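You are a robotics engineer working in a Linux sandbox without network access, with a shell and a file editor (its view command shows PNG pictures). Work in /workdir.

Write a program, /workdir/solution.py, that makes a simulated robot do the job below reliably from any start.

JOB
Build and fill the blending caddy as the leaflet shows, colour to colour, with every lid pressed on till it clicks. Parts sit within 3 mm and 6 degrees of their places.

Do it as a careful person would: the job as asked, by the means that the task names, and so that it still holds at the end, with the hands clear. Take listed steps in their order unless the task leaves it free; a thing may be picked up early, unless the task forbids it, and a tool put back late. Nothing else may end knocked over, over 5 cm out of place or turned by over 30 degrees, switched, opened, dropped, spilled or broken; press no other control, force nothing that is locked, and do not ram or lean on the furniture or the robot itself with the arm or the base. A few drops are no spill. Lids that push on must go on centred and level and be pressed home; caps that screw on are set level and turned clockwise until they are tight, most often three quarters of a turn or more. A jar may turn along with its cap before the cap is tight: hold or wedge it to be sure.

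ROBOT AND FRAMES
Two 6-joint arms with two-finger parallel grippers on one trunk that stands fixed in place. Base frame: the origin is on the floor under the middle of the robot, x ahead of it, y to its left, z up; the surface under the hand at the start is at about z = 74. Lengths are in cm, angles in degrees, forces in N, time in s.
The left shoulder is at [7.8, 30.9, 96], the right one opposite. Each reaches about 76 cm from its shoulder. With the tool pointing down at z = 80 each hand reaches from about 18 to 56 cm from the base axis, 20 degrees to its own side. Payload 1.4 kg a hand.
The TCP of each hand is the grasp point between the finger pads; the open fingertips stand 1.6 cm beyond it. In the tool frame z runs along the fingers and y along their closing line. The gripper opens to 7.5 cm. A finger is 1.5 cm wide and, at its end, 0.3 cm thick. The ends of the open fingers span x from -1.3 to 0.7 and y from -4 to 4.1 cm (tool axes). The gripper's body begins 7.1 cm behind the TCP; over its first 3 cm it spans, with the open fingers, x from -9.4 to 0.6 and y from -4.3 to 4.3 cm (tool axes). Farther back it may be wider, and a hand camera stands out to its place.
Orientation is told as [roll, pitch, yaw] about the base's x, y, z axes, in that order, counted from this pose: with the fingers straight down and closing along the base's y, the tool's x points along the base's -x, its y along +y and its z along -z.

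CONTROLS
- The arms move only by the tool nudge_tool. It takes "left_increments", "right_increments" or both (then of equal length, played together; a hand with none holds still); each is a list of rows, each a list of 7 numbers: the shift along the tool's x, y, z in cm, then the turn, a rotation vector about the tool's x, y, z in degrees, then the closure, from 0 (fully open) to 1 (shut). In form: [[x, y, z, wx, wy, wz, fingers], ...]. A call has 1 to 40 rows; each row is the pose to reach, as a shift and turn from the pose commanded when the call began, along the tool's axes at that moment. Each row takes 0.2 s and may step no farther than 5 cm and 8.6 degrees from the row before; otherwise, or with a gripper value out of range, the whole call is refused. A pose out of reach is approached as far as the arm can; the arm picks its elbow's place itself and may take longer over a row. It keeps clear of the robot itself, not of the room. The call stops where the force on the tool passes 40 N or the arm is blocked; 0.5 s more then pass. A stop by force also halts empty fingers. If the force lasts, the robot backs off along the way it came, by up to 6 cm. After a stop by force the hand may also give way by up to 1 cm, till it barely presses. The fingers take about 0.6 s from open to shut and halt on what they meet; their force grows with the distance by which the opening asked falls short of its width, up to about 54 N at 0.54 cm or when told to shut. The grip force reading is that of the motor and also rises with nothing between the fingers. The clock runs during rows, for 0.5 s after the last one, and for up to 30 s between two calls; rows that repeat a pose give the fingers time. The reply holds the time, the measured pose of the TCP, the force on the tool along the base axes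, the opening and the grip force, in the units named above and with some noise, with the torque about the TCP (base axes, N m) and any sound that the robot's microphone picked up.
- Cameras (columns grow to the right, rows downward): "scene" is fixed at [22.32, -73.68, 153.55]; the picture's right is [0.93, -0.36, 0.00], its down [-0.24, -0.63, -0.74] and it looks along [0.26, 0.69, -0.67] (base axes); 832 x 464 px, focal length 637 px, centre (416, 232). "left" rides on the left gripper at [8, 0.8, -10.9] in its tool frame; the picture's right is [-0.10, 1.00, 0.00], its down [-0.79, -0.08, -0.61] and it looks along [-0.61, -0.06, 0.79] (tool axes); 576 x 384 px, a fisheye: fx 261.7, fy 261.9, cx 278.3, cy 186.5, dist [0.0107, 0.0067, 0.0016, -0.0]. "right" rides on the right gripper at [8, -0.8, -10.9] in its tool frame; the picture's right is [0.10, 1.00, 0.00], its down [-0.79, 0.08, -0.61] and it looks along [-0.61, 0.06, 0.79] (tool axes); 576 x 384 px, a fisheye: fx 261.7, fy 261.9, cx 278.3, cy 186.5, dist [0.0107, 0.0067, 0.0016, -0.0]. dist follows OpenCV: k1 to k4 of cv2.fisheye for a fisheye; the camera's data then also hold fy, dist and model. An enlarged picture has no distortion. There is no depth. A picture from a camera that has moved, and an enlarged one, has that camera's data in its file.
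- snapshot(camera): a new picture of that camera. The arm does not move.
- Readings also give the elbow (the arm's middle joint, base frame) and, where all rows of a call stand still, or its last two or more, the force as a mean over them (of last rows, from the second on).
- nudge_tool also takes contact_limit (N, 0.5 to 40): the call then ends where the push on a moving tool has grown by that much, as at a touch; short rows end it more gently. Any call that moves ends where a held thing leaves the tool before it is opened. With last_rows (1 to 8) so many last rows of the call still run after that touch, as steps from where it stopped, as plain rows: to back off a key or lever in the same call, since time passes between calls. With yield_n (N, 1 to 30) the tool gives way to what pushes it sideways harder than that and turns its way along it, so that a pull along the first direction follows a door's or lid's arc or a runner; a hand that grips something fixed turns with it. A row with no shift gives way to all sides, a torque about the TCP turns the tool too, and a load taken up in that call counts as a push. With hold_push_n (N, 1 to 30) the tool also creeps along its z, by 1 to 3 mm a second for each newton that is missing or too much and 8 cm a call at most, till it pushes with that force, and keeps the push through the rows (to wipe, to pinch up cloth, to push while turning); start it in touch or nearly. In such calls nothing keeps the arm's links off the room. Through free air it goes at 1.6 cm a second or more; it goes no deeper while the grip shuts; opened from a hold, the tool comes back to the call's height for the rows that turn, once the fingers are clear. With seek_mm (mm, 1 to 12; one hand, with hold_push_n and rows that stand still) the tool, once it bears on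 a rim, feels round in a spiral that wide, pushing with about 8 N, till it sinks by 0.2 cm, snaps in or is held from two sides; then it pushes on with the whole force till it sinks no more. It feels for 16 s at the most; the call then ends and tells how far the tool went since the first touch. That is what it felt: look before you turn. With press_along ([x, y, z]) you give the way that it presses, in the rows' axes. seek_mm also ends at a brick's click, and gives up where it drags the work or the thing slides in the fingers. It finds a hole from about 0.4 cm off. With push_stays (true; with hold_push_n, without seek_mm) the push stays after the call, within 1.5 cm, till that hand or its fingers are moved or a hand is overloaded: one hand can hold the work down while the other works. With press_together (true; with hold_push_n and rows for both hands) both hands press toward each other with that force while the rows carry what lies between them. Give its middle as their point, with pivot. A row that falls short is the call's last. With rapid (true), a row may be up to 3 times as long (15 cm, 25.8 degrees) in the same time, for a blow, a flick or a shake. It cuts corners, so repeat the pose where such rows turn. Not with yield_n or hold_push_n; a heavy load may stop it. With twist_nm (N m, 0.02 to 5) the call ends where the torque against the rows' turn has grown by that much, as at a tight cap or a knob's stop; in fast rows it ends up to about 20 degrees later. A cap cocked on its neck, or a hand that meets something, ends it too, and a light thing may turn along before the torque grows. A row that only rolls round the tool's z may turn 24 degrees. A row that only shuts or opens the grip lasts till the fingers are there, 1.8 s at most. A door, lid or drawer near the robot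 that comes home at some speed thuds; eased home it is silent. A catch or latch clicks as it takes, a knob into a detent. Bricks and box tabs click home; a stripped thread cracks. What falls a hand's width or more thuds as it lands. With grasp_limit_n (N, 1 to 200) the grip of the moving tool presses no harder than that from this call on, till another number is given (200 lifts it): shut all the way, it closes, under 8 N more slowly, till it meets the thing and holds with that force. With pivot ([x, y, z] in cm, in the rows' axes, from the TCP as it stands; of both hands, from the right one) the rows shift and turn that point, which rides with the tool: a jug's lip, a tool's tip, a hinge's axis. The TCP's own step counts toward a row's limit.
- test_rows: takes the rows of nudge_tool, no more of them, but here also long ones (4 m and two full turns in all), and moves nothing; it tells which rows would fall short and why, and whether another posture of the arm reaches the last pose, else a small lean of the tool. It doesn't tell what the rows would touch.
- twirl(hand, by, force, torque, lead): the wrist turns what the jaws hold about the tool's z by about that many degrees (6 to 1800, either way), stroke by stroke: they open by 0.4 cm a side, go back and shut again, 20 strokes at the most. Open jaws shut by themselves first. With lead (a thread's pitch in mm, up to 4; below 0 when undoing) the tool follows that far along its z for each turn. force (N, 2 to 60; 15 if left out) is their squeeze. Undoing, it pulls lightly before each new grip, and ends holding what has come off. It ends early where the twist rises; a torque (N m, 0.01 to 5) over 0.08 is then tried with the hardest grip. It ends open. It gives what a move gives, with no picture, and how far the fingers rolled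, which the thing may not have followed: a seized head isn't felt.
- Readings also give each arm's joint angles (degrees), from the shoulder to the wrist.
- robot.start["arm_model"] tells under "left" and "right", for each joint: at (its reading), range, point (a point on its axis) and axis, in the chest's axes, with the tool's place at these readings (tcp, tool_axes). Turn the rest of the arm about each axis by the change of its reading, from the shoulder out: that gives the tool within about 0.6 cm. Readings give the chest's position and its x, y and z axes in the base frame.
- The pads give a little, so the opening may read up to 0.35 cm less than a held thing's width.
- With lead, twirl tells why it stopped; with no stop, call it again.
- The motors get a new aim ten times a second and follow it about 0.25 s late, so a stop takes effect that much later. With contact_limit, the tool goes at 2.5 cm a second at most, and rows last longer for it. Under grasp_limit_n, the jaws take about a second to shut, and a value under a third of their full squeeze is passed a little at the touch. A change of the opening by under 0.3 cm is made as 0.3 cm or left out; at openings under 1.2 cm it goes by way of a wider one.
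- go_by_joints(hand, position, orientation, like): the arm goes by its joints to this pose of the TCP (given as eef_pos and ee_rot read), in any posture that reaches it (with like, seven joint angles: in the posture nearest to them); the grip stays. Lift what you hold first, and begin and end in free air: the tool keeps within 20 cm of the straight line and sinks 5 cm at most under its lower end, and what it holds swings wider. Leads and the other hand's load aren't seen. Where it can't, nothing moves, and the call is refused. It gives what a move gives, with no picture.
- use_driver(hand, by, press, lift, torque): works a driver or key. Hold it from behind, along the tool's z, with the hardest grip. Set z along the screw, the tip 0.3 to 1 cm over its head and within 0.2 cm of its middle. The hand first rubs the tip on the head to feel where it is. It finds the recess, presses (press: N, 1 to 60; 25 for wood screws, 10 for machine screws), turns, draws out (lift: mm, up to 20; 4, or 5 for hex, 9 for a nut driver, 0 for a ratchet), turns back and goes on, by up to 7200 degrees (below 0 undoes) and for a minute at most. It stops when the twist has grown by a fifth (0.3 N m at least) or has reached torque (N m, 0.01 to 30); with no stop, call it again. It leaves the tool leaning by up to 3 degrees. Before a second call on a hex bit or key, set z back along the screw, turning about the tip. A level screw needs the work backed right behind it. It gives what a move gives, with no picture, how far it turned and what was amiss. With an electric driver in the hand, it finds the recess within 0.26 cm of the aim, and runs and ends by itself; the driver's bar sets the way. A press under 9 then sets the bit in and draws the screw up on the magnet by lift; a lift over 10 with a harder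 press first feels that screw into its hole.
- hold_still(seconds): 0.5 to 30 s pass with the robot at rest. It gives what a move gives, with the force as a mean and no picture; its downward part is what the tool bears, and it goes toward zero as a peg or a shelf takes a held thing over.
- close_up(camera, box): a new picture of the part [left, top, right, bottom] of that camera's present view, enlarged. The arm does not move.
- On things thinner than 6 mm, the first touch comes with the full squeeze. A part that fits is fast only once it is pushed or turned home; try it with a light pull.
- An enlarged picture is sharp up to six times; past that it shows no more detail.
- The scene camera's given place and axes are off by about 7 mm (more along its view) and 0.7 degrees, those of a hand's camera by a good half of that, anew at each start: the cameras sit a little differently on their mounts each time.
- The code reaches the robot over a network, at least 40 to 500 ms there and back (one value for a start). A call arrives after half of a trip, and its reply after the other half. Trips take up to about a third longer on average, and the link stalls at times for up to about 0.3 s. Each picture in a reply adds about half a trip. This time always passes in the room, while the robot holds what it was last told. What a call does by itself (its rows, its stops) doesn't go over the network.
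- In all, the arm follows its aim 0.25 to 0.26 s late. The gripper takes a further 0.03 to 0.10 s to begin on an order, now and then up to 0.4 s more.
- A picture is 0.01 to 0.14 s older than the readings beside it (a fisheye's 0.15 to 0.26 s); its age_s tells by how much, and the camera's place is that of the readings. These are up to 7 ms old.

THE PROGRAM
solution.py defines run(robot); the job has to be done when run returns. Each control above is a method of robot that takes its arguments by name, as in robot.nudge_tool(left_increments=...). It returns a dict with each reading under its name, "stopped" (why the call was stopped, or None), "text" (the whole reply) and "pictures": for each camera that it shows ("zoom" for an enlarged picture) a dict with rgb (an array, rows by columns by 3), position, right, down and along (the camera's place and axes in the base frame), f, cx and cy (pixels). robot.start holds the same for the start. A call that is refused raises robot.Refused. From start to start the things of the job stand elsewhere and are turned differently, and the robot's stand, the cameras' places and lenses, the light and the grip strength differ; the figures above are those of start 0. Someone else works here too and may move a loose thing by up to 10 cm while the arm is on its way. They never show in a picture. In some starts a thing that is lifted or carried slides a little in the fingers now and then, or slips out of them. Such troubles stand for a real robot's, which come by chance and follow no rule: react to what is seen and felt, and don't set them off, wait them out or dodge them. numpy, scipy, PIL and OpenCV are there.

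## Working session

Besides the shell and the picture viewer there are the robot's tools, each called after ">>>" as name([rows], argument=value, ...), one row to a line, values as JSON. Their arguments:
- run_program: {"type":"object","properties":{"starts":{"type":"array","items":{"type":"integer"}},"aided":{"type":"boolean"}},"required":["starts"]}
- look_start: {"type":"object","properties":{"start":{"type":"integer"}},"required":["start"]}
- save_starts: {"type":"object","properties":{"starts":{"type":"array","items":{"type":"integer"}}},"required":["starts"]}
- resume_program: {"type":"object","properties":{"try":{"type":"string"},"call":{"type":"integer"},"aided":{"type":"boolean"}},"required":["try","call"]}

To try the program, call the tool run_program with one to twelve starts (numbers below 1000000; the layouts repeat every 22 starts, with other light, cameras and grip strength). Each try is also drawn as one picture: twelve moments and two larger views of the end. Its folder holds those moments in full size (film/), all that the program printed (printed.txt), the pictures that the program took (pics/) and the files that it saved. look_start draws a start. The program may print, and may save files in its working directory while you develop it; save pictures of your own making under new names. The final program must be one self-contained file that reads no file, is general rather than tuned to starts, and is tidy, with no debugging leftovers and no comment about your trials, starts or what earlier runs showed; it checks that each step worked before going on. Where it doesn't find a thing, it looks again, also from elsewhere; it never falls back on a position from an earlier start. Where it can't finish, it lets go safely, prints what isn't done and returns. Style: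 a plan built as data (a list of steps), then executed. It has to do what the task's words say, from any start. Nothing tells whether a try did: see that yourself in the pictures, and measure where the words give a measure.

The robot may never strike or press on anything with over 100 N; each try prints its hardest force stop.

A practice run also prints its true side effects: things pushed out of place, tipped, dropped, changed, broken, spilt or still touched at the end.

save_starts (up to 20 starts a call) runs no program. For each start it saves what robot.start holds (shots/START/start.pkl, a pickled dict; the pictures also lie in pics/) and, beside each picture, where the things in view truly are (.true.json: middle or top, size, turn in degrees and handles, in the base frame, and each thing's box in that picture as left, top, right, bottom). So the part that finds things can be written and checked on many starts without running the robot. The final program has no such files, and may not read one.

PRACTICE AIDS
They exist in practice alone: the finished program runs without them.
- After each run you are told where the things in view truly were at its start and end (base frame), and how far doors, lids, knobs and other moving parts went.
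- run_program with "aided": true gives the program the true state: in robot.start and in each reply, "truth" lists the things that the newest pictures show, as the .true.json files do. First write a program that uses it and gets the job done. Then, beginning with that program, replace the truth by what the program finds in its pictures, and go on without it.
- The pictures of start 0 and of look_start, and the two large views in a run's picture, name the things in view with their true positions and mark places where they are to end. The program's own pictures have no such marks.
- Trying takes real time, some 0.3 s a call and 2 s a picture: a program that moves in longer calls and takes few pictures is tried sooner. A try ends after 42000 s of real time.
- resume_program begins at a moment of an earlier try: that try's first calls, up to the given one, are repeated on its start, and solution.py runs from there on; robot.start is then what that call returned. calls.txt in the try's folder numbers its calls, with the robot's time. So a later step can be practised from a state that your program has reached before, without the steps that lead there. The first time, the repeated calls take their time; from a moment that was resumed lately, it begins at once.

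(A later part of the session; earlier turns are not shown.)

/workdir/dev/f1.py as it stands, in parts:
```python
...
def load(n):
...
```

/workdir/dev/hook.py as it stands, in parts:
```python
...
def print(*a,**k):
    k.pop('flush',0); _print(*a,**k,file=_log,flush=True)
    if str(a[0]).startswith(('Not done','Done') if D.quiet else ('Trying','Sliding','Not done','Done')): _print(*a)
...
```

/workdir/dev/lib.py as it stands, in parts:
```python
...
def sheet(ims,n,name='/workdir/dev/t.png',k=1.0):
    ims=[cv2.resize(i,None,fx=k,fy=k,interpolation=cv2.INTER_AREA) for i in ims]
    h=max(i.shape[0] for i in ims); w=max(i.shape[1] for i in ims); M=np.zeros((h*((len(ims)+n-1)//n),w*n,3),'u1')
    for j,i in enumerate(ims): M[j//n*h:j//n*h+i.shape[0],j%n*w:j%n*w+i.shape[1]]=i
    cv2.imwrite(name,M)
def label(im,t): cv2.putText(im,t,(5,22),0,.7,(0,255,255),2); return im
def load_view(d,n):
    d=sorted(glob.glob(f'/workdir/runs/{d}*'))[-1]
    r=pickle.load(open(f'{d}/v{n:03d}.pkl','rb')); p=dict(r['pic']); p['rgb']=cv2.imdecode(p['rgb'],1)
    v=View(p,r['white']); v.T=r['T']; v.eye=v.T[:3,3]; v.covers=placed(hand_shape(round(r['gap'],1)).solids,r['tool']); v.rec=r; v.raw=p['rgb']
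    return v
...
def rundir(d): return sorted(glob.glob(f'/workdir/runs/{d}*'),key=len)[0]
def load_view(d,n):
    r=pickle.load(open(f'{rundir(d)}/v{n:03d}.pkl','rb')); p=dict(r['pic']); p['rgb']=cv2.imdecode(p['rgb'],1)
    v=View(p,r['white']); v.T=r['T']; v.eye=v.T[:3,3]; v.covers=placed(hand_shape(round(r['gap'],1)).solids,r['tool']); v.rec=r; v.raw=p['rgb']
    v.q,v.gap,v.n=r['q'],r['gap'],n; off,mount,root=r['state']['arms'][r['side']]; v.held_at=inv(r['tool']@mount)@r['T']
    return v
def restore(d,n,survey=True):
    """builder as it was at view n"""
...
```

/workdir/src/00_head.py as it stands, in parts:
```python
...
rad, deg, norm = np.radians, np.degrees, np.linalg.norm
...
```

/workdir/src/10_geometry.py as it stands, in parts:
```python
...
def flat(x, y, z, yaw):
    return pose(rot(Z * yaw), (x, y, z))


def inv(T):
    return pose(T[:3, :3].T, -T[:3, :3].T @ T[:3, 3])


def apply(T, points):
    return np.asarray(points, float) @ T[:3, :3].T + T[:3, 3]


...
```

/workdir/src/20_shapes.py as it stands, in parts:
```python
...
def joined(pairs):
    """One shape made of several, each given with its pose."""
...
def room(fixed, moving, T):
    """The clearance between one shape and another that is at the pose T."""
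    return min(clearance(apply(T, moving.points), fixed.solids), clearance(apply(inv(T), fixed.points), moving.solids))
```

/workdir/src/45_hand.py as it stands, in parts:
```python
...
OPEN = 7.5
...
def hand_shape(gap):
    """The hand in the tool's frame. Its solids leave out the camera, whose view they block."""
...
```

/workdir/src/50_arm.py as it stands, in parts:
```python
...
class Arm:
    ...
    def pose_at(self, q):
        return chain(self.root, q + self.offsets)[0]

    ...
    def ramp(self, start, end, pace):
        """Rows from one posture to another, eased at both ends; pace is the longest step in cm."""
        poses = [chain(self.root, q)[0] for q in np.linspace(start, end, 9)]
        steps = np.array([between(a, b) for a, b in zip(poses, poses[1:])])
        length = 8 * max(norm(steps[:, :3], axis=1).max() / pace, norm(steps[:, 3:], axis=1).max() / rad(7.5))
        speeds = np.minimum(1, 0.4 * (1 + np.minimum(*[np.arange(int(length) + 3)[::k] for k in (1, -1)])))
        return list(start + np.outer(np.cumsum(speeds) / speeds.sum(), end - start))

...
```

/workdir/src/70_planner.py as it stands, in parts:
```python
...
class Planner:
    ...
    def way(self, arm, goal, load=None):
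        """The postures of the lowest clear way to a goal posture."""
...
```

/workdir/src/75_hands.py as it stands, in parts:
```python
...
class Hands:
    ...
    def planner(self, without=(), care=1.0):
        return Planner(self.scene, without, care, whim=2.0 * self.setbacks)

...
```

```bash
cd /workdir; cat dev/hook.py | head -150; cat dev/lib.py; ls runs/036_start82 | head -20; ls runs/036_start82 | wc -l
```

```text
# ================= development hook =================
import pickle, time, os, traceback
np.set_printoptions(precision=2,suppress=True,linewidth=200)
_log=open('log.txt','w'); _print=print
def print(*a,**k):
    k.pop('flush',0); _print(*a,**k,file=_log,flush=True)
    if str(a[0]).startswith(('Not done','Done') if D.quiet else ('Trying','Sliding','Not done','Done')): _print(*a)
class D: n=0; fits=[]; truth=None; B=None; t0=time.time(); views=[]; keep=True
def mm(s): return '[%s|%s]'%(' '.join('%.1f'%(10*x) for x in s[:3]),' '.join('%.1f'%deg(x) for x in s[3:]))
_fit=fit
def fit(view,shape,guess,sigma,solids=(),*a,**k):
    f=_fit(view,shape,guess,sigma,solids,*a,**k); view.last=(shape,f,solids); return f
def _draw(view):
    im=np.clip(255*(np.maximum(view.image,0)/max(0.5,np.percentile(view.image,99)))**0.75,0,255).astype('u1')[:,:,::-1].copy()
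    for shape,f,solids in view.shown:
        idx,P,px,*_=visible_edges(view,shape,f.T,solids); hit=dict(zip(f.debug[0],f.debug[4])) if hasattr(f,'debug') else {}
        for i,p in zip(idx,px): cv2.circle(im,(int(p[0]*8),int(p[1]*8)),8,(0,255,0) if hit.get(i,0)>0.5 else (0,0,255),-1,cv2.LINE_AA,3)
    cv2.imwrite('v%03d.jpg'%view.n,im,[1,88])
_enl=Arm.enlarge
def enlarge(self,box):
    rb=self.robot; box_=box
    class R:
        def close_up(s,**k):
            r=rb.close_up(**k); D.truth=r.get('truth'); D.pic=r['pictures']['zoom']; return r
    self.robot=R()
    try: v=_enl(self,box)
    finally: self.robot=rb
    D.n+=1; v.n=D.n; v.shown=[]; v.side=self.side
    if D.keep:
        p=dict(D.pic); p['rgb']=cv2.imencode('.jpg',p['rgb'],[1,97])[1]
        pickle.dump(dict(pic=p,side=self.side,white=self.white,T=v.T,tool=self.T,q=v.q,gap=v.gap,truth=D.truth,state=_state()),open('v%03d.pkl'%D.n,'wb'))
    return v
def _state():
    B=D.B; return dict(base=B.base.local,parts={k:(p.local,getattr(p.carrier,'side',None) or (p.carrier and 'base')) for k,p in B.scene.parts.items()},
        trays=[(s.vertices,T) for s,T in B.scene.trays],rack=[(s.vertices,T) for s,T in B.scene.rack],arms={a.side:(a.offsets,a.mount,a.root) for a in B.arms})
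Arm.enlarge=enlarge
def _see(name):
    old=getattr(Builder,name)
    def new(self,view,*a,**k):
        p=self.base if name=='see_caddy' else a[0]; T0=p.T; view.last=None
        try: return old(self,view,*a,**k)
        finally:
            if view.last and p.local is not None:
                shape,f,solids=view.last
                if name=='see_seated': return_=None
                view.shown.append(view.last); _draw(view); s=between(T0,f.T if name=='see_seated' else p.T)
                if name=='see_held' and p.carrier is not None: R=p.carrier.T[:3,:3]; s=np.r_[R.T@s[:3],R.T@s[3:]]
                print(f'    v{view.n} {name[4:]} {f.share:.2f}/{f.count:.0f} {mm(s)}')
    setattr(Builder,name,new)
for _n in('see_caddy','see_held','see_loose'): _see(_n)
_rec=Scene.recognise
def recognise(self,part,view,*a):
    t=time.process_time(); f=_rec(self,part,view,*a)
    if hasattr(f,'debug'): view.shown.append((part.shape,f,self.blockers([part]))); _draw(view)
    print(f'    v{view.n} recognise {part.name} {f.share:.2f}/{f.count:.0f} at',apply(f.T,part.centre),'tilt %.0f'%deg(tilt_of(f.T)),'cpu %.1f'%(time.process_time()-t),true_abs(part)); return f
Scene.recognise=recognise
def true_name(part):
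    w=part.name.split(); return 'tool rail' if w[0]=='rail' else 'wooden upright' if w[1]=='upright' else w[0]+' '+{'cube':'ink cube','lid':'lid','blender':'mini blender'}[w[1]]
def true_abs(part): return ' '.join(f"TRUE {t['centre']} tilt {t['tilt']}" for t in D.truth or () if t['name']==true_name(part))
def true_rel(part):
    if not D.truth: return ''
    nm=true_name(part)
    b=[t for t in D.truth if t['name']=='caddy base']; c=[t for t in D.truth if t['name']==nm]
    if not b or not c: return ''
    B=flat(*b[0]['centre'][:2],76,rad(b[0]['yaw'])); o=[]
    for t in c: o.append((apply(inv(B),t['centre'])-part.seat[:3,3]-Z*t['size'][2]/2,t))
    d,t=min(o,key=lambda e:norm(e[0])); return f" TRUE {10*d} yaw {(t['yaw']-b[0]['yaw']+45)%90-45:.0f} tilt {t['tilt']}"
_lu=Builder.line_up
def line_up(self,part,seat):
    _lu(self,part,seat); print('   line',mm(between(seat,inv(self.base.T)@part.T)),true_rel(part))
Builder.line_up=line_up
_ss=Builder.see_seated
def see_seated(self,view,part):
    r=_ss(self,view,part); view.shown.append((part.shape,r[0],self.scene.blockers([part]))); _draw(view); print(f'   v{view.n} seated',f'{r[0].share:.2f}/{r[0].count:.0f}',mm(r[1]),true_rel(part)); return r
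Builder.see_seated=see_seated
_lo=Builder.lower
def lower(arm,T,entry,force):
    h=_lo(arm,T,entry,force); print('   lower %.2f of %.2f'%(h,entry),mm(between(T,arm.T)),'F',arm.force.round(1)); return h
Builder.lower=staticmethod(lower)
_play=Arm.play
def play(self,path,**o):
    try: _play(self,path,**o)
    except Trouble as e: print('   !play',e); raise
    finally:
        extra=[l for l in self.reply['text'].split('\n') if l.startswith('heard')]
        if extra: print('   heard',extra,'F',self.force.round(1))
        if D.verbose and D.verbose(): print('      .',len(path),self.T[:3,3],'lead',deg(self.aim-self.q).round(1),'F',self.force.round(1),'gap',self.gap,'J',self.reply[self.side+'_joint angles'],'aim',deg(self.aim).round(1))
Arm.play=play
def _in(*names):
    import sys; f=sys._getframe()
    while f:
        if f.f_code.co_name in names: return True
        f=f.f_back
D.verbose=None
def _step(name):
    old=getattr(Builder,name)
    def new(self,*a,**k):
        D.B=self; print(f'{name} {getattr(a[0],"name","") if a else ""} t={max(x.reply["t"] for x in self.arms):.0f} real={time.time()-D.t0:.0f} cpu={time.process_time():.0f}',flush=True); return old(self,*a,**k)
    setattr(Builder,name,new)
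for _n in('draw_out','drag','pick','insert','press','search','lay_down','review','look_all_over'): _step(_n)
_bg=Planner.best_grip
def best_grip(self,*a,**k):
    t=time.process_time(); g=_bg(self,*a,**k)
    if g is None: print('   no grip',a[1].T[:3,3],'tilt %.0f'%deg(tilt_of(a[1].T)),'cpu %.1f'%(time.process_time()-t)); return g
    print(f'   grip {"" if g.direct else "REGRIP "}set {self.setting(g.arm,a[1],g.G,g.width).cost:.1f} cpu {time.process_time()-t:.1f} {g.arm.side} pitch {-deg(tilt_of(g.G@pose(DOWN)))*np.sign(g.G[2,0]):.0f} width {g.width} open {g.opening:.1f} cost {g.cost:.1f} at',a[1].T[:3,3],'tilt %.0f'%deg(tilt_of(a[1].T))); return g
Planner.best_grip=best_grip
_init=Builder.__init__
def init(self,robot): D.B=self; _init(self,robot)
Builder.__init__=init
D.drop=0; D.dropped=set(); D.quiet=False
_swing=Arm.swing
def swing(self,postures,pace=3.5,rest=2):
    p=D.B.load(self) if hasattr(D.B,'scene') else None
    if not hasattr(D,'rng'): D.rng=np.random.default_rng(int(abs(self.robot.start['left_eef_pos'][0])*100)+getattr(D,'seed',0))
    if p and p.name not in D.dropped and _in('insert'):
        D.dropped.add(p.name)
        if D.rng.random()<D.drop*(2 if p.kind in(UPRIGHT,RAIL) else 1):
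            path=[]
            for q in postures: path+=self.ramp(path[-1] if path else self.aim,q,pace)
            k=int(D.rng.integers(1,len(path)+1)); self.play(path[:k])
            self.closure=max(0,1-(self.gap+1.5)/OPEN); self.play((path[k:]+path[-1:]*3)[:2]); self.play([self.aim]*3); self.closure=1.0
            print('DROP',p.name,'from',p.middle,'at',k,'of',len(path))
            raise Trouble('TEST DROP')
    return _swing(self,postures,pace,rest)
Arm.swing=swing
_perform=perform
def perform(builder,step):
    ok=_perform(builder,step)
    if not ok: print('Not done STEP',step.words)
    return ok
_run=run
def run(robot):
    try: _run(robot)
    except Exception: print('CRASH',traceback.format_exc()); raise
    print('END t=%.0f real=%.0f cpu=%.0f'%(max(a.reply['t'] for a in D.B.arms),time.time()-D.t0,time.process_time()))
import glob,pickle,sys,json,time
for _f in sorted(glob.glob('/workdir/src/[0-9]*.py')): exec(compile(open(_f).read().replace('(plain.T * trust) @ plain)\n','(plain.T * trust) @ plain); result.debug = (index, pixels + normals * place[rows, pick][:, None], normals, trust, hits / weights)\n'),_f,'exec'))
np.set_printoptions(precision=3,suppress=True,linewidth=180)
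def draw(view,fits,solids=()):
    im=np.clip(255*(np.maximum(view.image,0)/max(0.5,np.percentile(view.image,99)))**0.75,0,255).astype('u1')[:,:,::-1].copy()
    for shape,f in fits:
        idx,P,px,*_=visible_edges(view,shape,f.T,solids)
        hit=dict(zip(f.debug[0],f.debug[4])) if hasattr(f,'debug') else {}
        for i,p in zip(idx,px): cv2.circle(im,(int(p[0]*8),int(p[1]*8)),8,(0,255,0) if hit.get(i,0)>0.5 else (0,0,255),-1,cv2.LINE_AA,3)
    return im
def sheet(ims,n,name='/workdir/dev/t.png',k=1.0):
    ims=[cv2.resize(i,None,fx=k,fy=k,interpolation=cv2.INTER_AREA) for i in ims]
    h=max(i.shape[0] for i in ims); w=max(i.shape[1] for i in ims); M=np.zeros((h*((len(ims)+n-1)//n),w*n,3),'u1')
    for j,i in enumerate(ims): M[j//n*h:j//n*h+i.shape[0],j%n*w:j%n*w+i.shape[1]]=i
    cv2.imwrite(name,M)
def label(im,t): cv2.putText(im,t,(5,22),0,.7,(0,255,255),2); return im
def load_view(d,n):
    d=sorted(glob.glob(f'/workdir/runs/{d}*'))[-1]
    r=pickle.load(open(f'{d}/v{n:03d}.pkl','rb')); p=dict(r['pic']); p['rgb']=cv2.imdecode(p['rgb'],1)
    v=View(p,r['white']); v.T=r['T']; v.eye=v.T[:3,3]; v.covers=placed(hand_shape(round(r['gap'],1)).solids,r['tool']); v.rec=r; v.raw=p['rgb']
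    return v
class Fake:
    class Refused(Exception): pass
    def __init__(s,st): s.start=st
def rundir(d): return sorted(glob.glob(f'/workdir/runs/{d}*'),key=len)[0]
def load_view(d,n):
    r=pickle.load(open(f'{rundir(d)}/v{n:03d}.pkl','rb')); p=dict(r['pic']); p['rgb']=cv2.imdecode(p['rgb'],1)
    v=View(p,r['white']); v.T=r['T']; v.eye=v.T[:3,3]; v.covers=placed(hand_shape(round(r['gap'],1)).solids,r['tool']); v.rec=r; v.raw=p['rgb']
    v.q,v.gap,v.n=r['q'],r['gap'],n; off,mount,root=r['state']['arms'][r['side']]; v.held_at=inv(r['tool']@mount)@r['T']
    return v
def restore(d,n,survey=True):
    """builder as it was at view n"""
    B=Builder(Fake(pickle.load(open('/workdir/shots/0/start.pkl','rb')))); v=load_view(d,n); st=v.rec['state']; A={a.side:a for a in B.arms}
    for s,(o,m,r) in st['arms'].items(): A[s].offsets,A[s].mount,A[s].root=o,m,r; A[s].q=A[s].posture(REST); A[s].aim=A[s].q.copy()
    V=[]; k=1
    while len(V)<10:
        w=load_view(d,k); k+=1
        if w.f<400: V.append(A[w.rec['side']].place(w))
    if survey:
        B.base.put(load_view(d,k+ (1 if load_view(d,k).rec['state']['base'] is None else 0)).rec['state']['base']); B.scene.chart(V)
    B.views=V; B.base.put(st['base']); a=A[v.rec['side']]; a.q=v.q; a.aim=v.q.copy(); a.gap=v.gap; a.width=v.gap; B.arm=a
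    B.scene.rack=[(box((25,4.4,7),-3.5*Z),T) for _,T in st['rack']]
    for k,(L,c) in st['parts'].items(): p=B.scene.parts[k]; p.local=L; p.carrier=B.base if c=='base' else A.get(c)
    return B,v
calls.txt
film
film.png
log.txt
pics
printed.txt
solution.py
v001.pkl
v002.pkl
v003.pkl
v004.pkl
v005.pkl
v006.pkl
v007.pkl
v008.pkl
v009.pkl
v010.pkl
v011.pkl
v012.pkl
v013.jpg
449
```

```bash
cd /workdir; cat runs/036_start82/printed.txt | head -40; grep -n "caddy" runs/036_start82/log.txt | awk '{print}' | sed -n 30,75p | cut -c1-170
```

```text
Trying to set the pink ink cube in its pocket: the pink cube cannot be set in as it is held.
Trying to press the pink lid on: the base is not where it was.
Trying to press the pink lid on: the base is not where it was.
Trying to press the orange lid on: the orange lid does not go in.
Trying to press the orange lid on: the orange lid does not go in.
Trying to press the yellow lid on: the base is not where it was.
Trying to press the yellow lid on: the base is not where it was.
Trying to press the yellow lid on: the base is not where it was.
Trying to press the yellow lid on: the base is not where it was.
Trying to press the yellow lid on: the base is not where it was.
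Trying to press the yellow lid on: the base is not where it was.
Trying to press the yellow lid on: the base is not where it was.
Trying to press the yellow lid on: the base is not where it was.
Trying to press the yellow lid on: the yellow lid is not seen in its place.
Trying to press the yellow lid on: the base is not where it was.
Trying to press the teal lid on: the base is not where it was.
Done: the caddy is built and filled.
111:    v58 caddy 0.41/100 [0.0 0.0 0.0|0.0 0.0 0.0]
121:    v63 caddy 0.63/157 [-1.3 -0.9 2.5|0.1 0.4 0.2]
123:    v64 caddy 0.76/145 [1.6 1.9 0.7|-0.2 0.0 -0.2]
126:    v65 caddy 0.79/110 [0.9 -0.1 -0.1|-0.1 -0.1 -0.2]
130:    v66 caddy 0.75/106 [-0.8 -0.4 -0.1|0.0 -0.1 0.2]
134:    v67 caddy 0.78/107 [-0.3 -0.8 -0.3|-0.1 0.0 0.0]
137:    v68 caddy 0.72/140 [-0.6 -1.3 0.4|0.1 0.1 -0.1]
140:    v69 caddy 0.88/149 [0.3 0.8 -0.4|0.5 -0.1 -0.1]
141:    v70 caddy 0.91/87 [0.3 -0.4 0.4|-0.0 0.1 -0.1]
150:    v73 caddy 0.76/285 [0.1 -3.8 -2.0|-0.4 -0.4 0.3]
152:    v74 caddy 0.83/231 [0.3 -0.2 0.6|0.1 0.1 -0.1]
155:    v75 caddy 0.86/154 [0.2 -0.2 -0.0|0.2 -0.1 -0.5]
159:    v76 caddy 0.84/150 [0.6 -0.0 0.7|-0.1 -0.0 -0.1]
163:    v77 caddy 0.83/163 [1.1 0.9 0.0|-0.1 -0.0 -0.0]
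167:    v78 caddy 0.84/162 [-0.9 -0.3 -0.4|0.0 0.1 -0.1]
171:    v79 caddy 0.82/149 [0.9 0.1 -0.2|-0.0 -0.0 -0.0]
175:    v80 caddy 0.77/107 [0.4 -0.2 0.3|0.0 -0.1 -0.1]
179:    v81 caddy 0.79/112 [0.1 -0.1 0.1|-0.1 -0.0 -0.0]
183:    v82 caddy 0.73/132 [-0.1 0.2 -0.4|-0.1 0.0 0.0]
188:    v83 caddy 0.74/270 [-1.7 0.8 -0.6|-0.0 0.1 1.2]
190:    v84 caddy 0.78/207 [0.7 -0.6 0.5|0.0 0.1 0.0]
193:    v85 caddy 0.85/166 [1.4 0.3 -0.7|0.1 -0.1 -1.3]
197:    v86 caddy 0.79/113 [0.4 -0.8 0.5|0.1 -0.2 -0.3]
201:    v87 caddy 0.74/131 [0.0 -0.5 0.1|0.1 -0.1 -0.3]
205:    v88 caddy 0.81/155 [0.0 0.0 0.1|-0.1 -0.0 -0.1]
209:    v89 caddy 0.77/110 [-0.0 -0.3 -0.0|-0.1 0.0 -0.0]
213:    v90 caddy 0.79/161 [0.3 0.4 -0.2|-0.0 0.1 0.0]
217:    v91 caddy 0.75/104 [0.2 -0.3 0.1|-0.0 -0.0 0.1]
221:    v92 caddy 0.82/155 [0.1 -0.2 0.3|-0.1 -0.0 -0.1]
233:    v96 caddy 0.80/298 [-2.7 3.6 -0.2|0.2 0.2 1.6]
235:    v97 caddy 0.72/191 [-0.3 -0.5 1.0|-0.2 0.0 0.1]
238:    v98 caddy 0.56/114 [-1.7 0.2 0.4|-0.0 0.0 -0.1]
241:    v99 caddy 0.64/184 [1.5 1.1 -0.4|0.1 -0.1 0.2]
244:    v100 caddy 0.88/206 [0.0 -0.0 -1.1|0.3 -0.2 -0.2]
245:    v101 caddy 0.87/161 [-0.0 -0.0 -0.2|-0.0 -0.3 0.1]
254:    v104 caddy 0.73/223 [-0.1 -3.3 -0.3|-0.7 0.5 -0.1]
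256:    v105 caddy 0.52/155 [2.3 -0.4 0.6|0.6 -0.1 -1.2]
259:    v106 caddy 0.32/54 [0.0 0.0 0.0|0.0 0.0 0.0]
262:    v108 caddy 0.76/235 [2.6 -5.3 0.4|-0.3 -0.0 -0.1]
264:    v109 caddy 0.51/127 [-0.4 0.0 0.4|-0.0 -0.2 1.4]
267:    v110 caddy 0.49/117 [0.0 0.0 0.0|0.0 0.0 0.0]
277:    v115 caddy 0.65/202 [0.9 -6.3 1.4|-0.4 0.1 -0.1]
279:    v116 caddy 0.42/108 [0.0 0.0 0.0|0.0 0.0 0.0]
282:    v118 caddy 0.65/212 [0.6 -4.2 0.6|-0.3 -0.0 -0.1]
284:    v119 caddy 0.43/112 [0.0 0.0 0.0|0.0 0.0 0.0]
294:    v124 caddy 0.67/237 [0.9 -1.7 0.7|-0.4 -0.1 0.3]
```

```bash
cd /workdir/dev; cat > t1.py <<'E'
from lib import *
ims=[label(cv2.imread(f'/workdir/runs/036_start82/v{n:03d}.jpg'),str(n)) for n in (55,58,106,116,80,104)]
sheet(ims,3,k=0.9)
print([i.shape for i in ims])
E
python t1.py; sed -n 92,125p ../runs/036_start82/log.txt | cut -c1-170
```

```text
[(576, 576, 3), (576, 576, 3), (576, 576, 3), (576, 576, 3), (576, 576, 3), (576, 576, 3)]
   line [-2.0 -1.5 26.7|-0.5 0.1 -0.4]  TRUE [-2.26 -1.39 26.5 ] yaw 0 tilt 1
    v50 held 0.95/170 [-0.1 0.3 -0.4|-0.2 0.1 -0.2]
    v50 caddy 0.93/168 [1.3 0.8 -0.2|0.0 -0.2 0.3]
   line [-1.4 1.0 10.3|0.6 -0.1 0.2]  TRUE [-2.52  0.84 10.5 ] yaw 0 tilt 0
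   lower -0.09 of 0.60 [-0.2 -0.5 -0.9|-0.1 -0.2 -0.2] F [1.6 0.1 9.5]
    v51 caddy 0.84/157 [-0.1 -1.1 1.3|-0.3 -0.0 -0.3]
   v51 seated 0.97/178 [0.9 -0.3 -0.3|0.5 0.6 -0.0]  TRUE [-0.04 -1.14 -0.5 ] yaw 0 tilt 0
pick pink lid t=473 real=441 cpu=53
   grip set 1.2 cpu 0.6 left pitch 20 width 3.3 open 4.7 cost 2.0 at [60.45 25.44 74.9 ] tilt 1
    v52 loose 1.00/190 [0.9 -0.2 0.5|-0.3 -0.2 -0.3]
    v53 held 1.00/156 [-2.6 0.4 -2.2|-0.1 -0.1 -0.0]
insert pink lid t=491 real=454 cpu=54
    v54 caddy 0.67/249 [-1.8 -3.0 -0.3|-0.3 0.5 -0.1]
    v55 held 1.00/155 [-0.3 -0.2 -0.5|0.2 0.9 0.3]
    v55 caddy 0.45/107 [0.0 0.0 0.0|0.0 0.0 0.0]
Trying to press the pink lid on: the base is not where it was.
insert pink lid t=517 real=484 cpu=57
    v57 caddy 0.69/253 [0.1 -5.6 1.1|-0.3 0.2 -0.2]
    v58 held 1.00/154 [-0.3 0.3 0.0|0.0 -0.0 0.0]
    v58 caddy 0.41/100 [0.0 0.0 0.0|0.0 0.0 0.0]
Trying to press the pink lid on: the base is not where it was.
lay_down pink lid t=548 real=516 cpu=60
    v60 held 1.00/152 [-0.2 -0.4 0.3|-0.2 -0.1 -0.1]
   lower 0.16 of 0.00 [0.6 0.9 1.6|0.1 0.1 -0.2] F [-0.6  2.3  6.4]
pick pink lid t=582 real=544 cpu=61
   grip set 2.3 cpu 3.4 right pitch -5 width 3.3 open 4.2 cost 1.2 at [ 30.   -14.    73.97] tilt 0
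    v61 loose 1.00/180 [-4.1 8.5 2.1|0.0 0.9 0.1]
    v62 held 0.99/161 [1.5 0.5 -0.7|-0.2 0.3 0.2]
insert pink lid t=609 real=563 cpu=65
    v63 caddy 0.63/157 [-1.3 -0.9 2.5|0.1 0.4 0.2]
    v64 held 1.00/176 [-0.3 -1.4 0.3|0.4 -0.2 -0.0]
    v64 caddy 0.76/145 [1.6 1.9 0.7|-0.2 0.0 -0.2]
   line [0.6 0.3 21.7|-0.4 -0.9 -0.5]  TRUE [ 2.95  1.41 22.5 ] yaw -1 tilt 1
    v65 held 1.00/176 [-0.3 0.1 -0.3|0.1 -0.1 0.1]
```

View /workdir/dev/t.png

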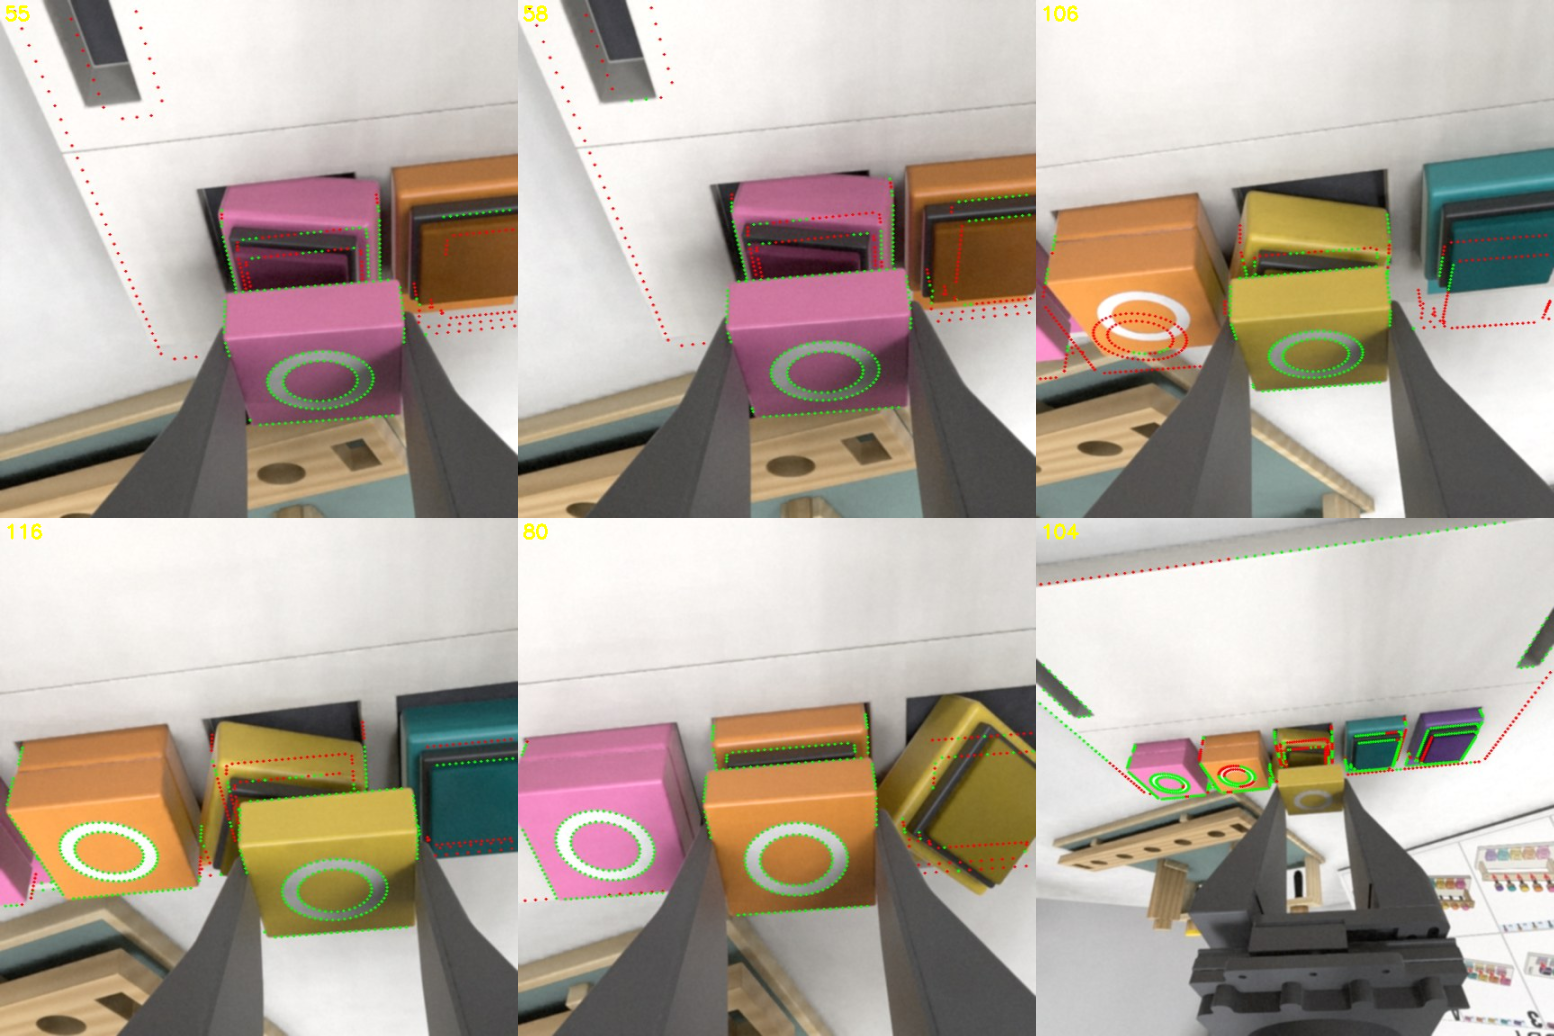

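```bash
cd /workdir/dev; cat > t2.py <<'E'
from lib import *
import sys
d=rundir(sys.argv[1]); prev={}
for f in sorted(glob.glob(d+'/v*.pkl')):
    r=pickle.load(open(f,'rb')); T=r['truth'] or []
    b=[t for t in T if t['name']=='caddy base']
    if not b: continue
    B=flat(*b[0]['centre'][:2],76,rad(b[0]['yaw'])); out=[]
    for t in T:
        if 'cube' in t['name'] or t['name']=='caddy base':
            p=apply(inv(B),t['centre']) if 'cube' in t['name'] else np.array(t['centre']); y=(t['yaw']-b[0]['yaw']+45)%90-45 if 'cube' in t['name'] else t['yaw']
            s=np.r_[p,y/20,t['tilt']/20]
            if t['name'] not in prev or norm(s-prev[t['name']])>0.2:
                if 'cube' not in t['name'] or (abs(p[0])<14 and abs(p[1])<7 and p[2]<1.6): out.append(f"{t['name'].split()[0]} {p.round(2)} yaw {y:.0f} tilt {t['tilt']}")
                prev[t['name']]=s
    if out: print(f[-8:-4],' | '.join(out))
E
python t2.py 036_start82; sed -n 1,92p ../runs/036_start82/log.txt | cut -c1-150 | grep -v " held " 
```

```text
v001 caddy [50.9  5.5 75. ] yaw 38 tilt 0
v014 caddy [37.8  1.4 75. ] yaw 57 tilt 0
v024 pink [-8.44 -2.98  1.5 ] yaw 1 tilt 1
v025 pink [-8.47 -2.75  1.3 ] yaw 0 tilt 1
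v026 pink [-8.36 -2.92  0.4 ] yaw 0 tilt 0
v031 orange [-4.22 -2.86  1.4 ] yaw 0 tilt 1
v033 orange [-4.31 -2.92  0.4 ] yaw 0 tilt 0
v039 yellow [-0.03 -2.88  0.4 ] yaw -1 tilt 0
v044 teal [ 4.1  -2.82  1.5 ] yaw 0 tilt 0
v045 teal [ 4.21 -2.99  0.4 ] yaw 0 tilt 0
v050 purple [ 8.15 -2.82  1.5 ] yaw 0 tilt 0
v051 purple [ 8.4  -3.01  0.4 ] yaw 0 tilt 0
v054 pink [-8.05 -2.84  0.8 ] yaw -1 tilt 13 | yellow [-0.35 -3.32  1.1 ] yaw 44 tilt 30 | teal [ 4.18 -2.77  0.4 ] yaw 0 tilt 0
v067 pink [-8.27 -2.87  0.7 ] yaw 0 tilt 12
v068 pink [-8.41 -2.84  0.4 ] yaw 0 tilt 0
v076 yellow [-0.35 -3.32  1.1 ] yaw -45 tilt 30
v077 yellow [-0.32 -3.19  1.1 ] yaw 43 tilt 30
v086 yellow [-0.35 -3.32  1.1 ] yaw 43 tilt 27
v091 yellow [-0.35 -3.32  1.2 ] yaw -44 tilt 19
v092 yellow [-0.35 -3.32  1.2 ] yaw -40 tilt 19
v099 yellow [-0.23 -3.13  1.1 ] yaw -27 tilt 18
v102 yellow [-0.23 -3.13  1.  ] yaw -22 tilt 17
v106 yellow [-0.35 -3.32  1.  ] yaw -21 tilt 1
v115 teal [ 4.26 -3.44  0.8 ] yaw -2 tilt 13
v147 yellow [-0.2  -2.99  1.  ] yaw -14 tilt 12 | teal [ 4.34 -3.38  0.8 ] yaw 2 tilt 13
v159 yellow [-0.06 -3.02  0.9 ] yaw -9 tilt 13
v160 yellow [ 0.02 -2.97  0.4 ] yaw 0 tilt 0
v167 teal [ 4.23 -3.57  1.  ] yaw 1 tilt 0
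v168 teal [ 4.29 -3.3   0.8 ] yaw 1 tilt 13
v172 teal [ 4.15 -2.91  0.4 ] yaw 0 tilt 0
drag  t=40 real=81 cpu=31
    v13 caddy 0.96/411 [3.7 -2.6 0.5|-0.2 -0.0 -0.1]
    v14 caddy 0.95/406 [0.9 -1.3 1.4|-0.2 0.1 -1.2]
pick pink cube t=112 real=134 cpu=33
   grip set 1.9 cpu 1.0 left pitch 27 width 3.3 open 4.7 cost 2.0 at [61.14 30.85 74.82] tilt 2
    v15 loose 0.98/172 [0.7 1.7 1.5|1.2 -0.6 1.8]
insert pink cube t=132 real=149 cpu=34
    v17 caddy 0.92/393 [-0.7 -1.3 -0.3|-0.1 0.1 -0.1]
    v18 caddy 0.97/244 [-0.2 0.2 -0.0|-0.1 0.3 -0.2]
Trying to set the pink ink cube in its pocket: the pink cube cannot be set in as it is held.
lay_down pink cube t=145 real=161 cpu=35
   lower 0.34 of 0.00 [1.8 -3.0 3.4|-1.0 -0.6 -0.2] F [ 1.2 -1.3  6. ]
pick pink cube t=164 real=178 cpu=35
   grip set 0.7 cpu 2.9 right pitch 5 width 3.3 open 4.2 cost 0.7 at [ 34.   -18.    73.92] tilt 0
    v20 loose 0.92/195 [-0.7 1.5 1.6|-0.6 0.8 -0.2]
insert pink cube t=191 real=197 cpu=39
    v22 caddy 0.99/273 [-1.1 6.5 0.1|0.7 -0.1 0.5]
    v23 caddy 0.99/166 [-0.2 -0.6 0.6|-0.2 0.2 0.0]
   line [-5.9 -4.1 26.1|-0.6 1.8 -1.2]  TRUE [-6.27 -4.58 26.5 ] yaw -1 tilt 1
    v24 caddy 0.99/159 [-0.0 0.4 -0.1|0.0 0.1 0.1]
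   line [-0.1 -0.7 10.4|-0.1 0.2 0.3]  TRUE [-0.4  -0.77 10.5 ] yaw 1 tilt 1
   lower 0.51 of 0.60 [-1.0 -0.1 5.1|-0.0 0.2 -0.0] F [ 0.8  0.6 12.1]
    v25 caddy 0.99/184 [1.8 -1.0 0.6|0.3 -0.0 -0.1]
   line [-0.9 2.1 9.0|0.1 1.7 -0.0]  TRUE [-0.65  1.45  8.5 ] yaw 0 tilt 1
   lower -0.06 of 0.60 [-0.7 0.3 -0.6|-0.1 0.2 0.1] F [-2.1 -1.   7.1]
    v26 caddy 0.92/230 [-0.5 0.6 0.5|-0.2 -0.0 0.0]
   v26 seated 0.93/170 [0.5 0.6 -0.8|-1.2 0.3 0.2]  TRUE [ 0.44 -0.23 -0.5 ] yaw 0 tilt 0
pick orange cube t=237 real=240 cpu=40
   grip set 1.1 cpu 1.8 left pitch -5 width 3.3 open 4.7 cost 0.8 at [38.43 39.23 74.7 ] tilt 19
    v27 loose 0.90/222 [1.2 0.3 0.5|0.6 2.0 0.2]
insert orange cube t=259 real=256 cpu=42
    v29 caddy 0.95/330 [-0.5 -5.3 -2.5|-0.7 -0.1 -0.2]
    v30 caddy 0.91/230 [-0.3 -0.3 0.7|-0.0 0.1 0.0]
   line [4.0 3.8 27.7|0.5 0.2 -0.5]  TRUE [ 3.97  3.11 27.5 ] yaw 0 tilt 1
    v31 caddy 0.89/197 [0.3 -0.1 -0.3|0.0 -0.1 -0.0]
   line [0.0 0.2 9.8|0.2 0.3 0.1]  TRUE [-0.23  0.38  9.5 ] yaw 0 tilt 1
   lower 0.53 of 0.60 [-0.6 1.4 5.3|0.3 0.4 0.1] F [-0.6  1.3  5.3]
    v32 caddy 0.88/211 [0.4 0.1 1.3|-0.1 0.1 0.0]
   line [-0.7 -0.6 8.5|0.3 -0.0 0.1]  TRUE [-0.52 -1.    8.5 ] yaw 0 tilt 1
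   lower -0.18 of 0.60 [-1.0 -0.1 -1.8|-0.1 0.7 -0.0] F [-2.3  3.8  7.1]
    v33 caddy 0.89/257 [-0.7 -0.5 -0.4|0.0 -0.1 -0.1]
   v33 seated 0.96/215 [-0.7 0.0 0.1|-0.3 0.2 0.1]  TRUE [-1.07 -0.16 -0.5 ] yaw 0 tilt 0
pick yellow cube t=310 real=305 cpu=44
   grip set 1.1 cpu 0.6 left pitch 21 width 3.3 open 4.7 cost 1.5 at [59.52 37.39 75.05] tilt 1
    v34 loose 1.00/210 [-0.6 2.8 -0.3|0.9 0.2 0.0]
insert yellow cube t=334 real=322 cpu=45
    v36 caddy 0.88/308 [2.0 1.5 -0.9|0.3 -0.6 0.2]
    v37 caddy 0.94/265 [-0.5 0.4 0.9|-0.1 0.1 0.0]
   line [-2.8 2.8 20.5|1.1 0.3 -0.5]  TRUE [-3.36  2.97 20.5 ] yaw -1 tilt 1
    v38 caddy 0.87/232 [0.0 0.6 -0.9|-0.1 0.2 -0.2]
   line [-1.3 -1.4 11.9|-0.1 -0.4 0.5]  TRUE [-1.48 -1.77 12.5 ] yaw 0 tilt 1
   lower -0.05 of 0.60 [0.4 0.4 -0.5|0.0 -0.1 -0.1] F [-0.1  0.   6.8]
    v39 caddy 0.78/220 [0.2 -0.6 0.7|-0.0 -0.1 0.0]
   v39 seated 0.99/181 [0.5 -0.7 -0.5|0.3 0.3 -0.7]  TRUE [-0.35  0.16 -0.5 ] yaw -1 tilt 0
pick teal cube t=369 real=354 cpu=46
   grip set 0.8 cpu 1.8 left pitch 11 width 3.3 open 4.7 cost 0.7 at [51.72 30.96 75.06] tilt 2
    v40 loose 0.95/200 [2.2 0.8 -0.9|-1.6 0.9 -0.7]
insert teal cube t=390 real=369 cpu=48
    v42 caddy 0.89/341 [0.4 1.1 -0.6|0.4 -0.1 0.2]
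    v43 caddy 0.96/261 [-0.3 0.2 0.3|0.0 -0.2 0.1]
   line [-1.6 -1.7 24.9|-0.1 0.4 -0.6]  TRUE [-1.6 -2.  25.5] yaw -1 tilt 1
    v44 caddy 0.97/203 [0.5 0.6 -0.2|-0.0 0.1 0.1]
   line [-0.7 0.7 10.0|0.3 -0.2 -0.1]  TRUE [-1.01  0.77 10.5 ] yaw 0 tilt 0
   lower -0.08 of 0.60 [0.1 -0.8 -0.8|-0.2 -0.2 -0.1] F [-0.4  0.4  7.5]
    v45 caddy 0.85/194 [0.0 -1.0 0.5|-0.2 -0.1 -0.2]
   v45 seated 0.98/179 [0.6 -0.6 -0.3|0.7 0.7 -0.4]  TRUE [ 0.08 -0.91 -0.5 ] yaw 0 tilt 0
pick purple cube t=422 real=396 cpu=49
   grip set 0.7 cpu 2.2 left pitch 9 width 3.3 open 4.7 cost 0.6 at [44.19 35.56 74.91] tilt 1
    v46 loose 0.90/188 [0.1 1.4 0.7|-0.3 -0.8 0.1]
insert purple cube t=441 real=412 cpu=52
    v48 caddy 0.84/316 [-0.8 0.3 -1.1|0.5 0.3 -0.1]
    v49 caddy 0.94/229 [-0.3 0.1 0.1|-0.1 -0.2 0.1]
   line [-2.0 -1.5 26.7|-0.5 0.1 -0.4]  TRUE [-2.26 -1.39 26.5 ] yaw 0 tilt 1
```

```bash
cd /workdir/runs/036_start82; awk '{ if ($0 ~ /t ?=? ?4[6-9][0-9]/ ) print }' calls.txt | cut -c1-260 | head -50; head -3 calls.txt | cut -c1-200; ls film; ls pics | head; ls pics | wc -l
```

```text
1 2.6 s nudge_tool
2 5.0 s nudge_tool
3 7.0 s nudge_tool
00_0s.png
01_77s.png
02_148s.png
03_240s.png
04_367s.png
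05_572s.png
06_872s.png
07_1075s.png
08_1324s.png
09_1641s.png
10_2136s.png
11_2610s.png
000_left.json
000_left.png
000_right.json
000_right.png
000_scene.json
000_scene.png
005_zoom.json
005_zoom.png
007_zoom.json
007_zoom.png
472
```

```bash
cd /workdir/dev; awk '$2>465 && $2<495' ../runs/036_start82/calls.txt; cat > t3.py <<'E'
from lib import *
B,v=restore('036_start82',52)
v51=load_view('036_start82',51); v53=load_view('036_start82',53); v54=load_view('036_start82',54)
a=B.arm
for w in (v51,v,v53,v54): print(w.n,w.rec['side'],deg(w.q).round(0),w.rec['tool'][:3,3],w.gap)
def show(q0,q1,gap,load=None):
    a.q=q0.copy(); a.aim=q0.copy(); a.gap=gap; a.closure=1-gap/OPEN
    P=B.planner(care=0.3); way=P.way(a,q1,load); path=[]
    for q in way: path+=a.ramp(path[-1] if path else q0,q,2.5 if load else 3.5)
    cubes=joined([(p.shape,p.T) for p in B.scene.parts.values() if p.carrier is B.base])
    mv=joined([(hand_shape(round(gap,1)),np.eye(4))]+([(load.shape,load.local)] if load else []))
    for q in path:
        T=a.pose_at(q); print(deg(q).round(0),T[:3,3].round(1),'in base',apply(inv(B.base.T),T[:3,3]).round(1),'room %.2f'%room(cubes,mv,T))
show(v51.q,v.q,4.7)
B,v=restore('036_start82',54); a=B.arm
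print(); show(v53.q,v54.q,3.2,B.load(a))
E
python t3.py
```

```text
274 466.4 s nudge_tool
275 467.9 s nudge_tool
276 469.3 s nudge_tool
277 470.7 s nudge_tool
278 472.7 s nudge_tool
279 472.8 s close_up
280 475.3 s nudge_tool
281 479.9 s nudge_tool
282 480.0 s close_up
283 481.9 s nudge_tool
284 483.8 s nudge_tool
285 485.0 s nudge_tool
286 486.2 s nudge_tool
287 489.0 s nudge_tool
288 491.1 s nudge_tool
289 491.2 s close_up
51 left [-30.  50.  73.  50.   1.   7.] [45.834  5.731 80.362] 3.94
52 left [-4. 62. 53. 49. -1.  0.] [59.895 25.315 79.511] 4.74
53 left [-3. 64. 53. 47. -1. -0.] [60.362 25.407 78.197] 3.25
54 left [-51.  46.  79.  40.  -6. -13.] [36.22  -7.874 80.952] 3.25
[-30.  50.  73.  50.   1.   7.] [45.8  5.7 80.5] in base [ 8.5 -2.4  4.3] room 1.14
[-30.  50.  72.  51.   1.   7.] [45.8  5.7 80.8] in base [ 8.5 -2.4  4.7] room 1.45
[-30.  50.  72.  51.   1.   7.] [45.8  5.7 81. ] in base [ 8.5 -2.4  4.8] room 1.61
[-29.  51.  70.  52.   1.   7.] [46.9  6.1 81. ] in base [ 9.4 -3.   4.9] room 1.50
[-27.  54.  64.  54.   1.   6.] [48.9  7.1 81.1] in base [11.4 -4.1  4.9] room 1.49
[-24.  57.  58.  56.   1.   6.] [51.4  8.5 81.1] in base [13.9 -5.3  4.9] room 1.74
[-21.  61.  51.  58.   1.   6.] [53.6 10.2 81.1] in base [16.6 -6.2  4.9] room 3.74
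[-18.  64.  45.  61.   1.   5.] [55.6 12.1 81.1] in base [19.3 -6.8  4.9] room 5.92
[-16.  67.  39.  63.   1.   5.] [57.1 13.7 81. ] in base [21.5 -7.1  4.8] room 6.75
[-15.  68.  37.  64.   1.   5.] [57.7 14.6 81. ] in base [22.6 -7.1  4.8] room 6.92
[-14.  68.  38.  62.   0.   5.] [58.  15.6 81. ] in base [23.5 -6.9  4.8] room 7.28
[-12.  66.  41.  60.   0.   4.] [58.6 17.5 81. ] in base [25.4 -6.3  4.8] room 8.70
[-9. 65. 44. 58. -0.  3.] [59.2 19.9 81. ] in base [27.7 -5.4  4.8] room 10.36
[-7. 63. 47. 55. -1.  1.] [59.6 22.3 81. ] in base [30.  -4.3  4.8] room 11.77
[-5. 62. 50. 53. -1.  0.] [59.8 24.3 81. ] in base [31.7 -3.4  4.8] room 12.68
[-4. 61. 51. 52. -1.  0.] [59.9 25.3 81. ] in base [32.6 -2.9  4.8] room 13.20
[-4. 61. 52. 51. -1.  0.] [59.9 25.3 80.6] in base [32.6 -2.9  4.4] room 12.96
[-4. 62. 53. 50. -1.  0.] [59.9 25.3 79.9] in base [32.6 -2.9  3.7] room 12.95
[-4. 62. 53. 49. -1.  0.] [59.9 25.3 79.5] in base [32.6 -2.9  3.3] room 12.94

[-3. 63. 53. 48. -1. -0.] [60.4 25.4 78.7] in base [33.  -3.2  2.5] room 13.19
[-3. 63. 51. 50. -1. -0.] [60.4 25.4 79.7] in base [33.  -3.2  3.5] room 13.20
[-3. 62. 50. 51. -1. -0.] [60.4 25.4 80.7] in base [33.  -3.2  4.5] room 13.19
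[-3. 62. 50. 52. -1. -0.] [60.4 25.4 81.2] in base [32.9 -3.2  5. ] room 13.38
[-4. 62. 49. 53. -1. -0.] [60.4 24.5 81.2] in base [32.2 -3.8  5. ] room 12.87
[-6. 63. 47. 54. -1. -1.] [60.4 22.5 81.2] in base [30.6 -4.9  5. ] room 11.83
[-9. 64. 44. 55. -1. -1.] [60.3 20.1 81.2] in base [28.5 -6.1  5. ] room 10.43
[-11.  66.  42.  56.  -2.  -2.] [60.  17.7 81.3] in base [26.4 -7.3  5.1] room 9.74
[-14.  67.  40.  58.  -2.  -2.] [59.7 15.3 81.3] in base [24.2 -8.3  5.1] room 9.41
[-16.  68.  37.  59.  -2.  -3.] [59.2 13.  81.3] in base [22.  -9.3  5.1] room 7.92
[-19.  69.  35.  60.  -2.  -3.] [58.5 10.6 81.3] in base [ 19.7 -10.1   5.1] room 6.57
[-21.  70.  33.  61.  -2.  -3.] [57.8  8.3 81.3] in base [ 17.4 -10.8   5.1] room 5.68
[-23.  71.  31.  62.  -3.  -4.] [57.1  6.4 81.3] in base [ 15.5 -11.2   5.1] room 5.61
[-24.  72.  30.  63.  -3.  -4.] [56.7  5.5 81.3] in base [ 14.5 -11.4   5.1] room 5.58
[-25.  71.  32.  62.  -3.  -4.] [56.2  4.7 81.3] in base [ 13.5 -11.5   5.1] room 5.36
[-27.  69.  35.  60.  -3.  -5.] [55.   3.2 81.4] in base [ 11.6 -11.4   5.2] room 5.30
[-30.  66.  40.  58.  -3.  -6.] [53.4  1.3 81.4] in base [  9.1 -11.1   5.2] room 5.00
[-32.  64.  45.  56.  -4.  -7.] [51.6 -0.4 81.5] in base [  6.7 -10.6   5.3] room 4.13
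[-35.  61.  50.  54.  -4.  -8.] [49.8 -2.  81.5] in base [  4.4 -10.    5.3] room 3.47
[-38.  59.  54.  52.  -4.  -8.] [47.8 -3.4 81.5] in base [ 2.1 -9.1  5.3] room 3.04
[-40.  57.  59.  49.  -5.  -9.] [45.7 -4.6 81.5] in base [-0.1 -8.1  5.3] room 2.42
[-43.  54.  64.  47.  -5. -10.] [43.5 -5.7 81.4] in base [-2.2 -6.9  5.2] room 2.17
[-45.  52.  69.  45.  -5. -11.] [41.3 -6.6 81.4] in base [-4.2 -5.6  5.2] room 1.84
[-48.  49.  73.  43.  -5. -12.] [39.  -7.3 81.3] in base [-6.1 -4.1  5.1] room 1.57
[-50.  47.  77.  41.  -6. -12.] [37.2 -7.7 81.2] in base [-7.5 -2.8  5.1] room 1.57
[-51.  46.  79.  40.  -6. -13.] [36.2 -7.9 81.2] in base [-8.2 -2.1  5. ] room 1.61
[-51.  46.  79.  40.  -6. -13.] [36.2 -7.9 81.1] in base [-8.2 -2.1  5. ] room 1.56
[-51.  46.  79.  40.  -6. -13.] [36.2 -7.9 81. ] in base [-8.2 -2.1  4.8] room 1.44
[-51.  46.  79.  40.  -6. -13.] [36.2 -7.9 81. ] in base [-8.2 -2.1  4.8] room 1.38
```

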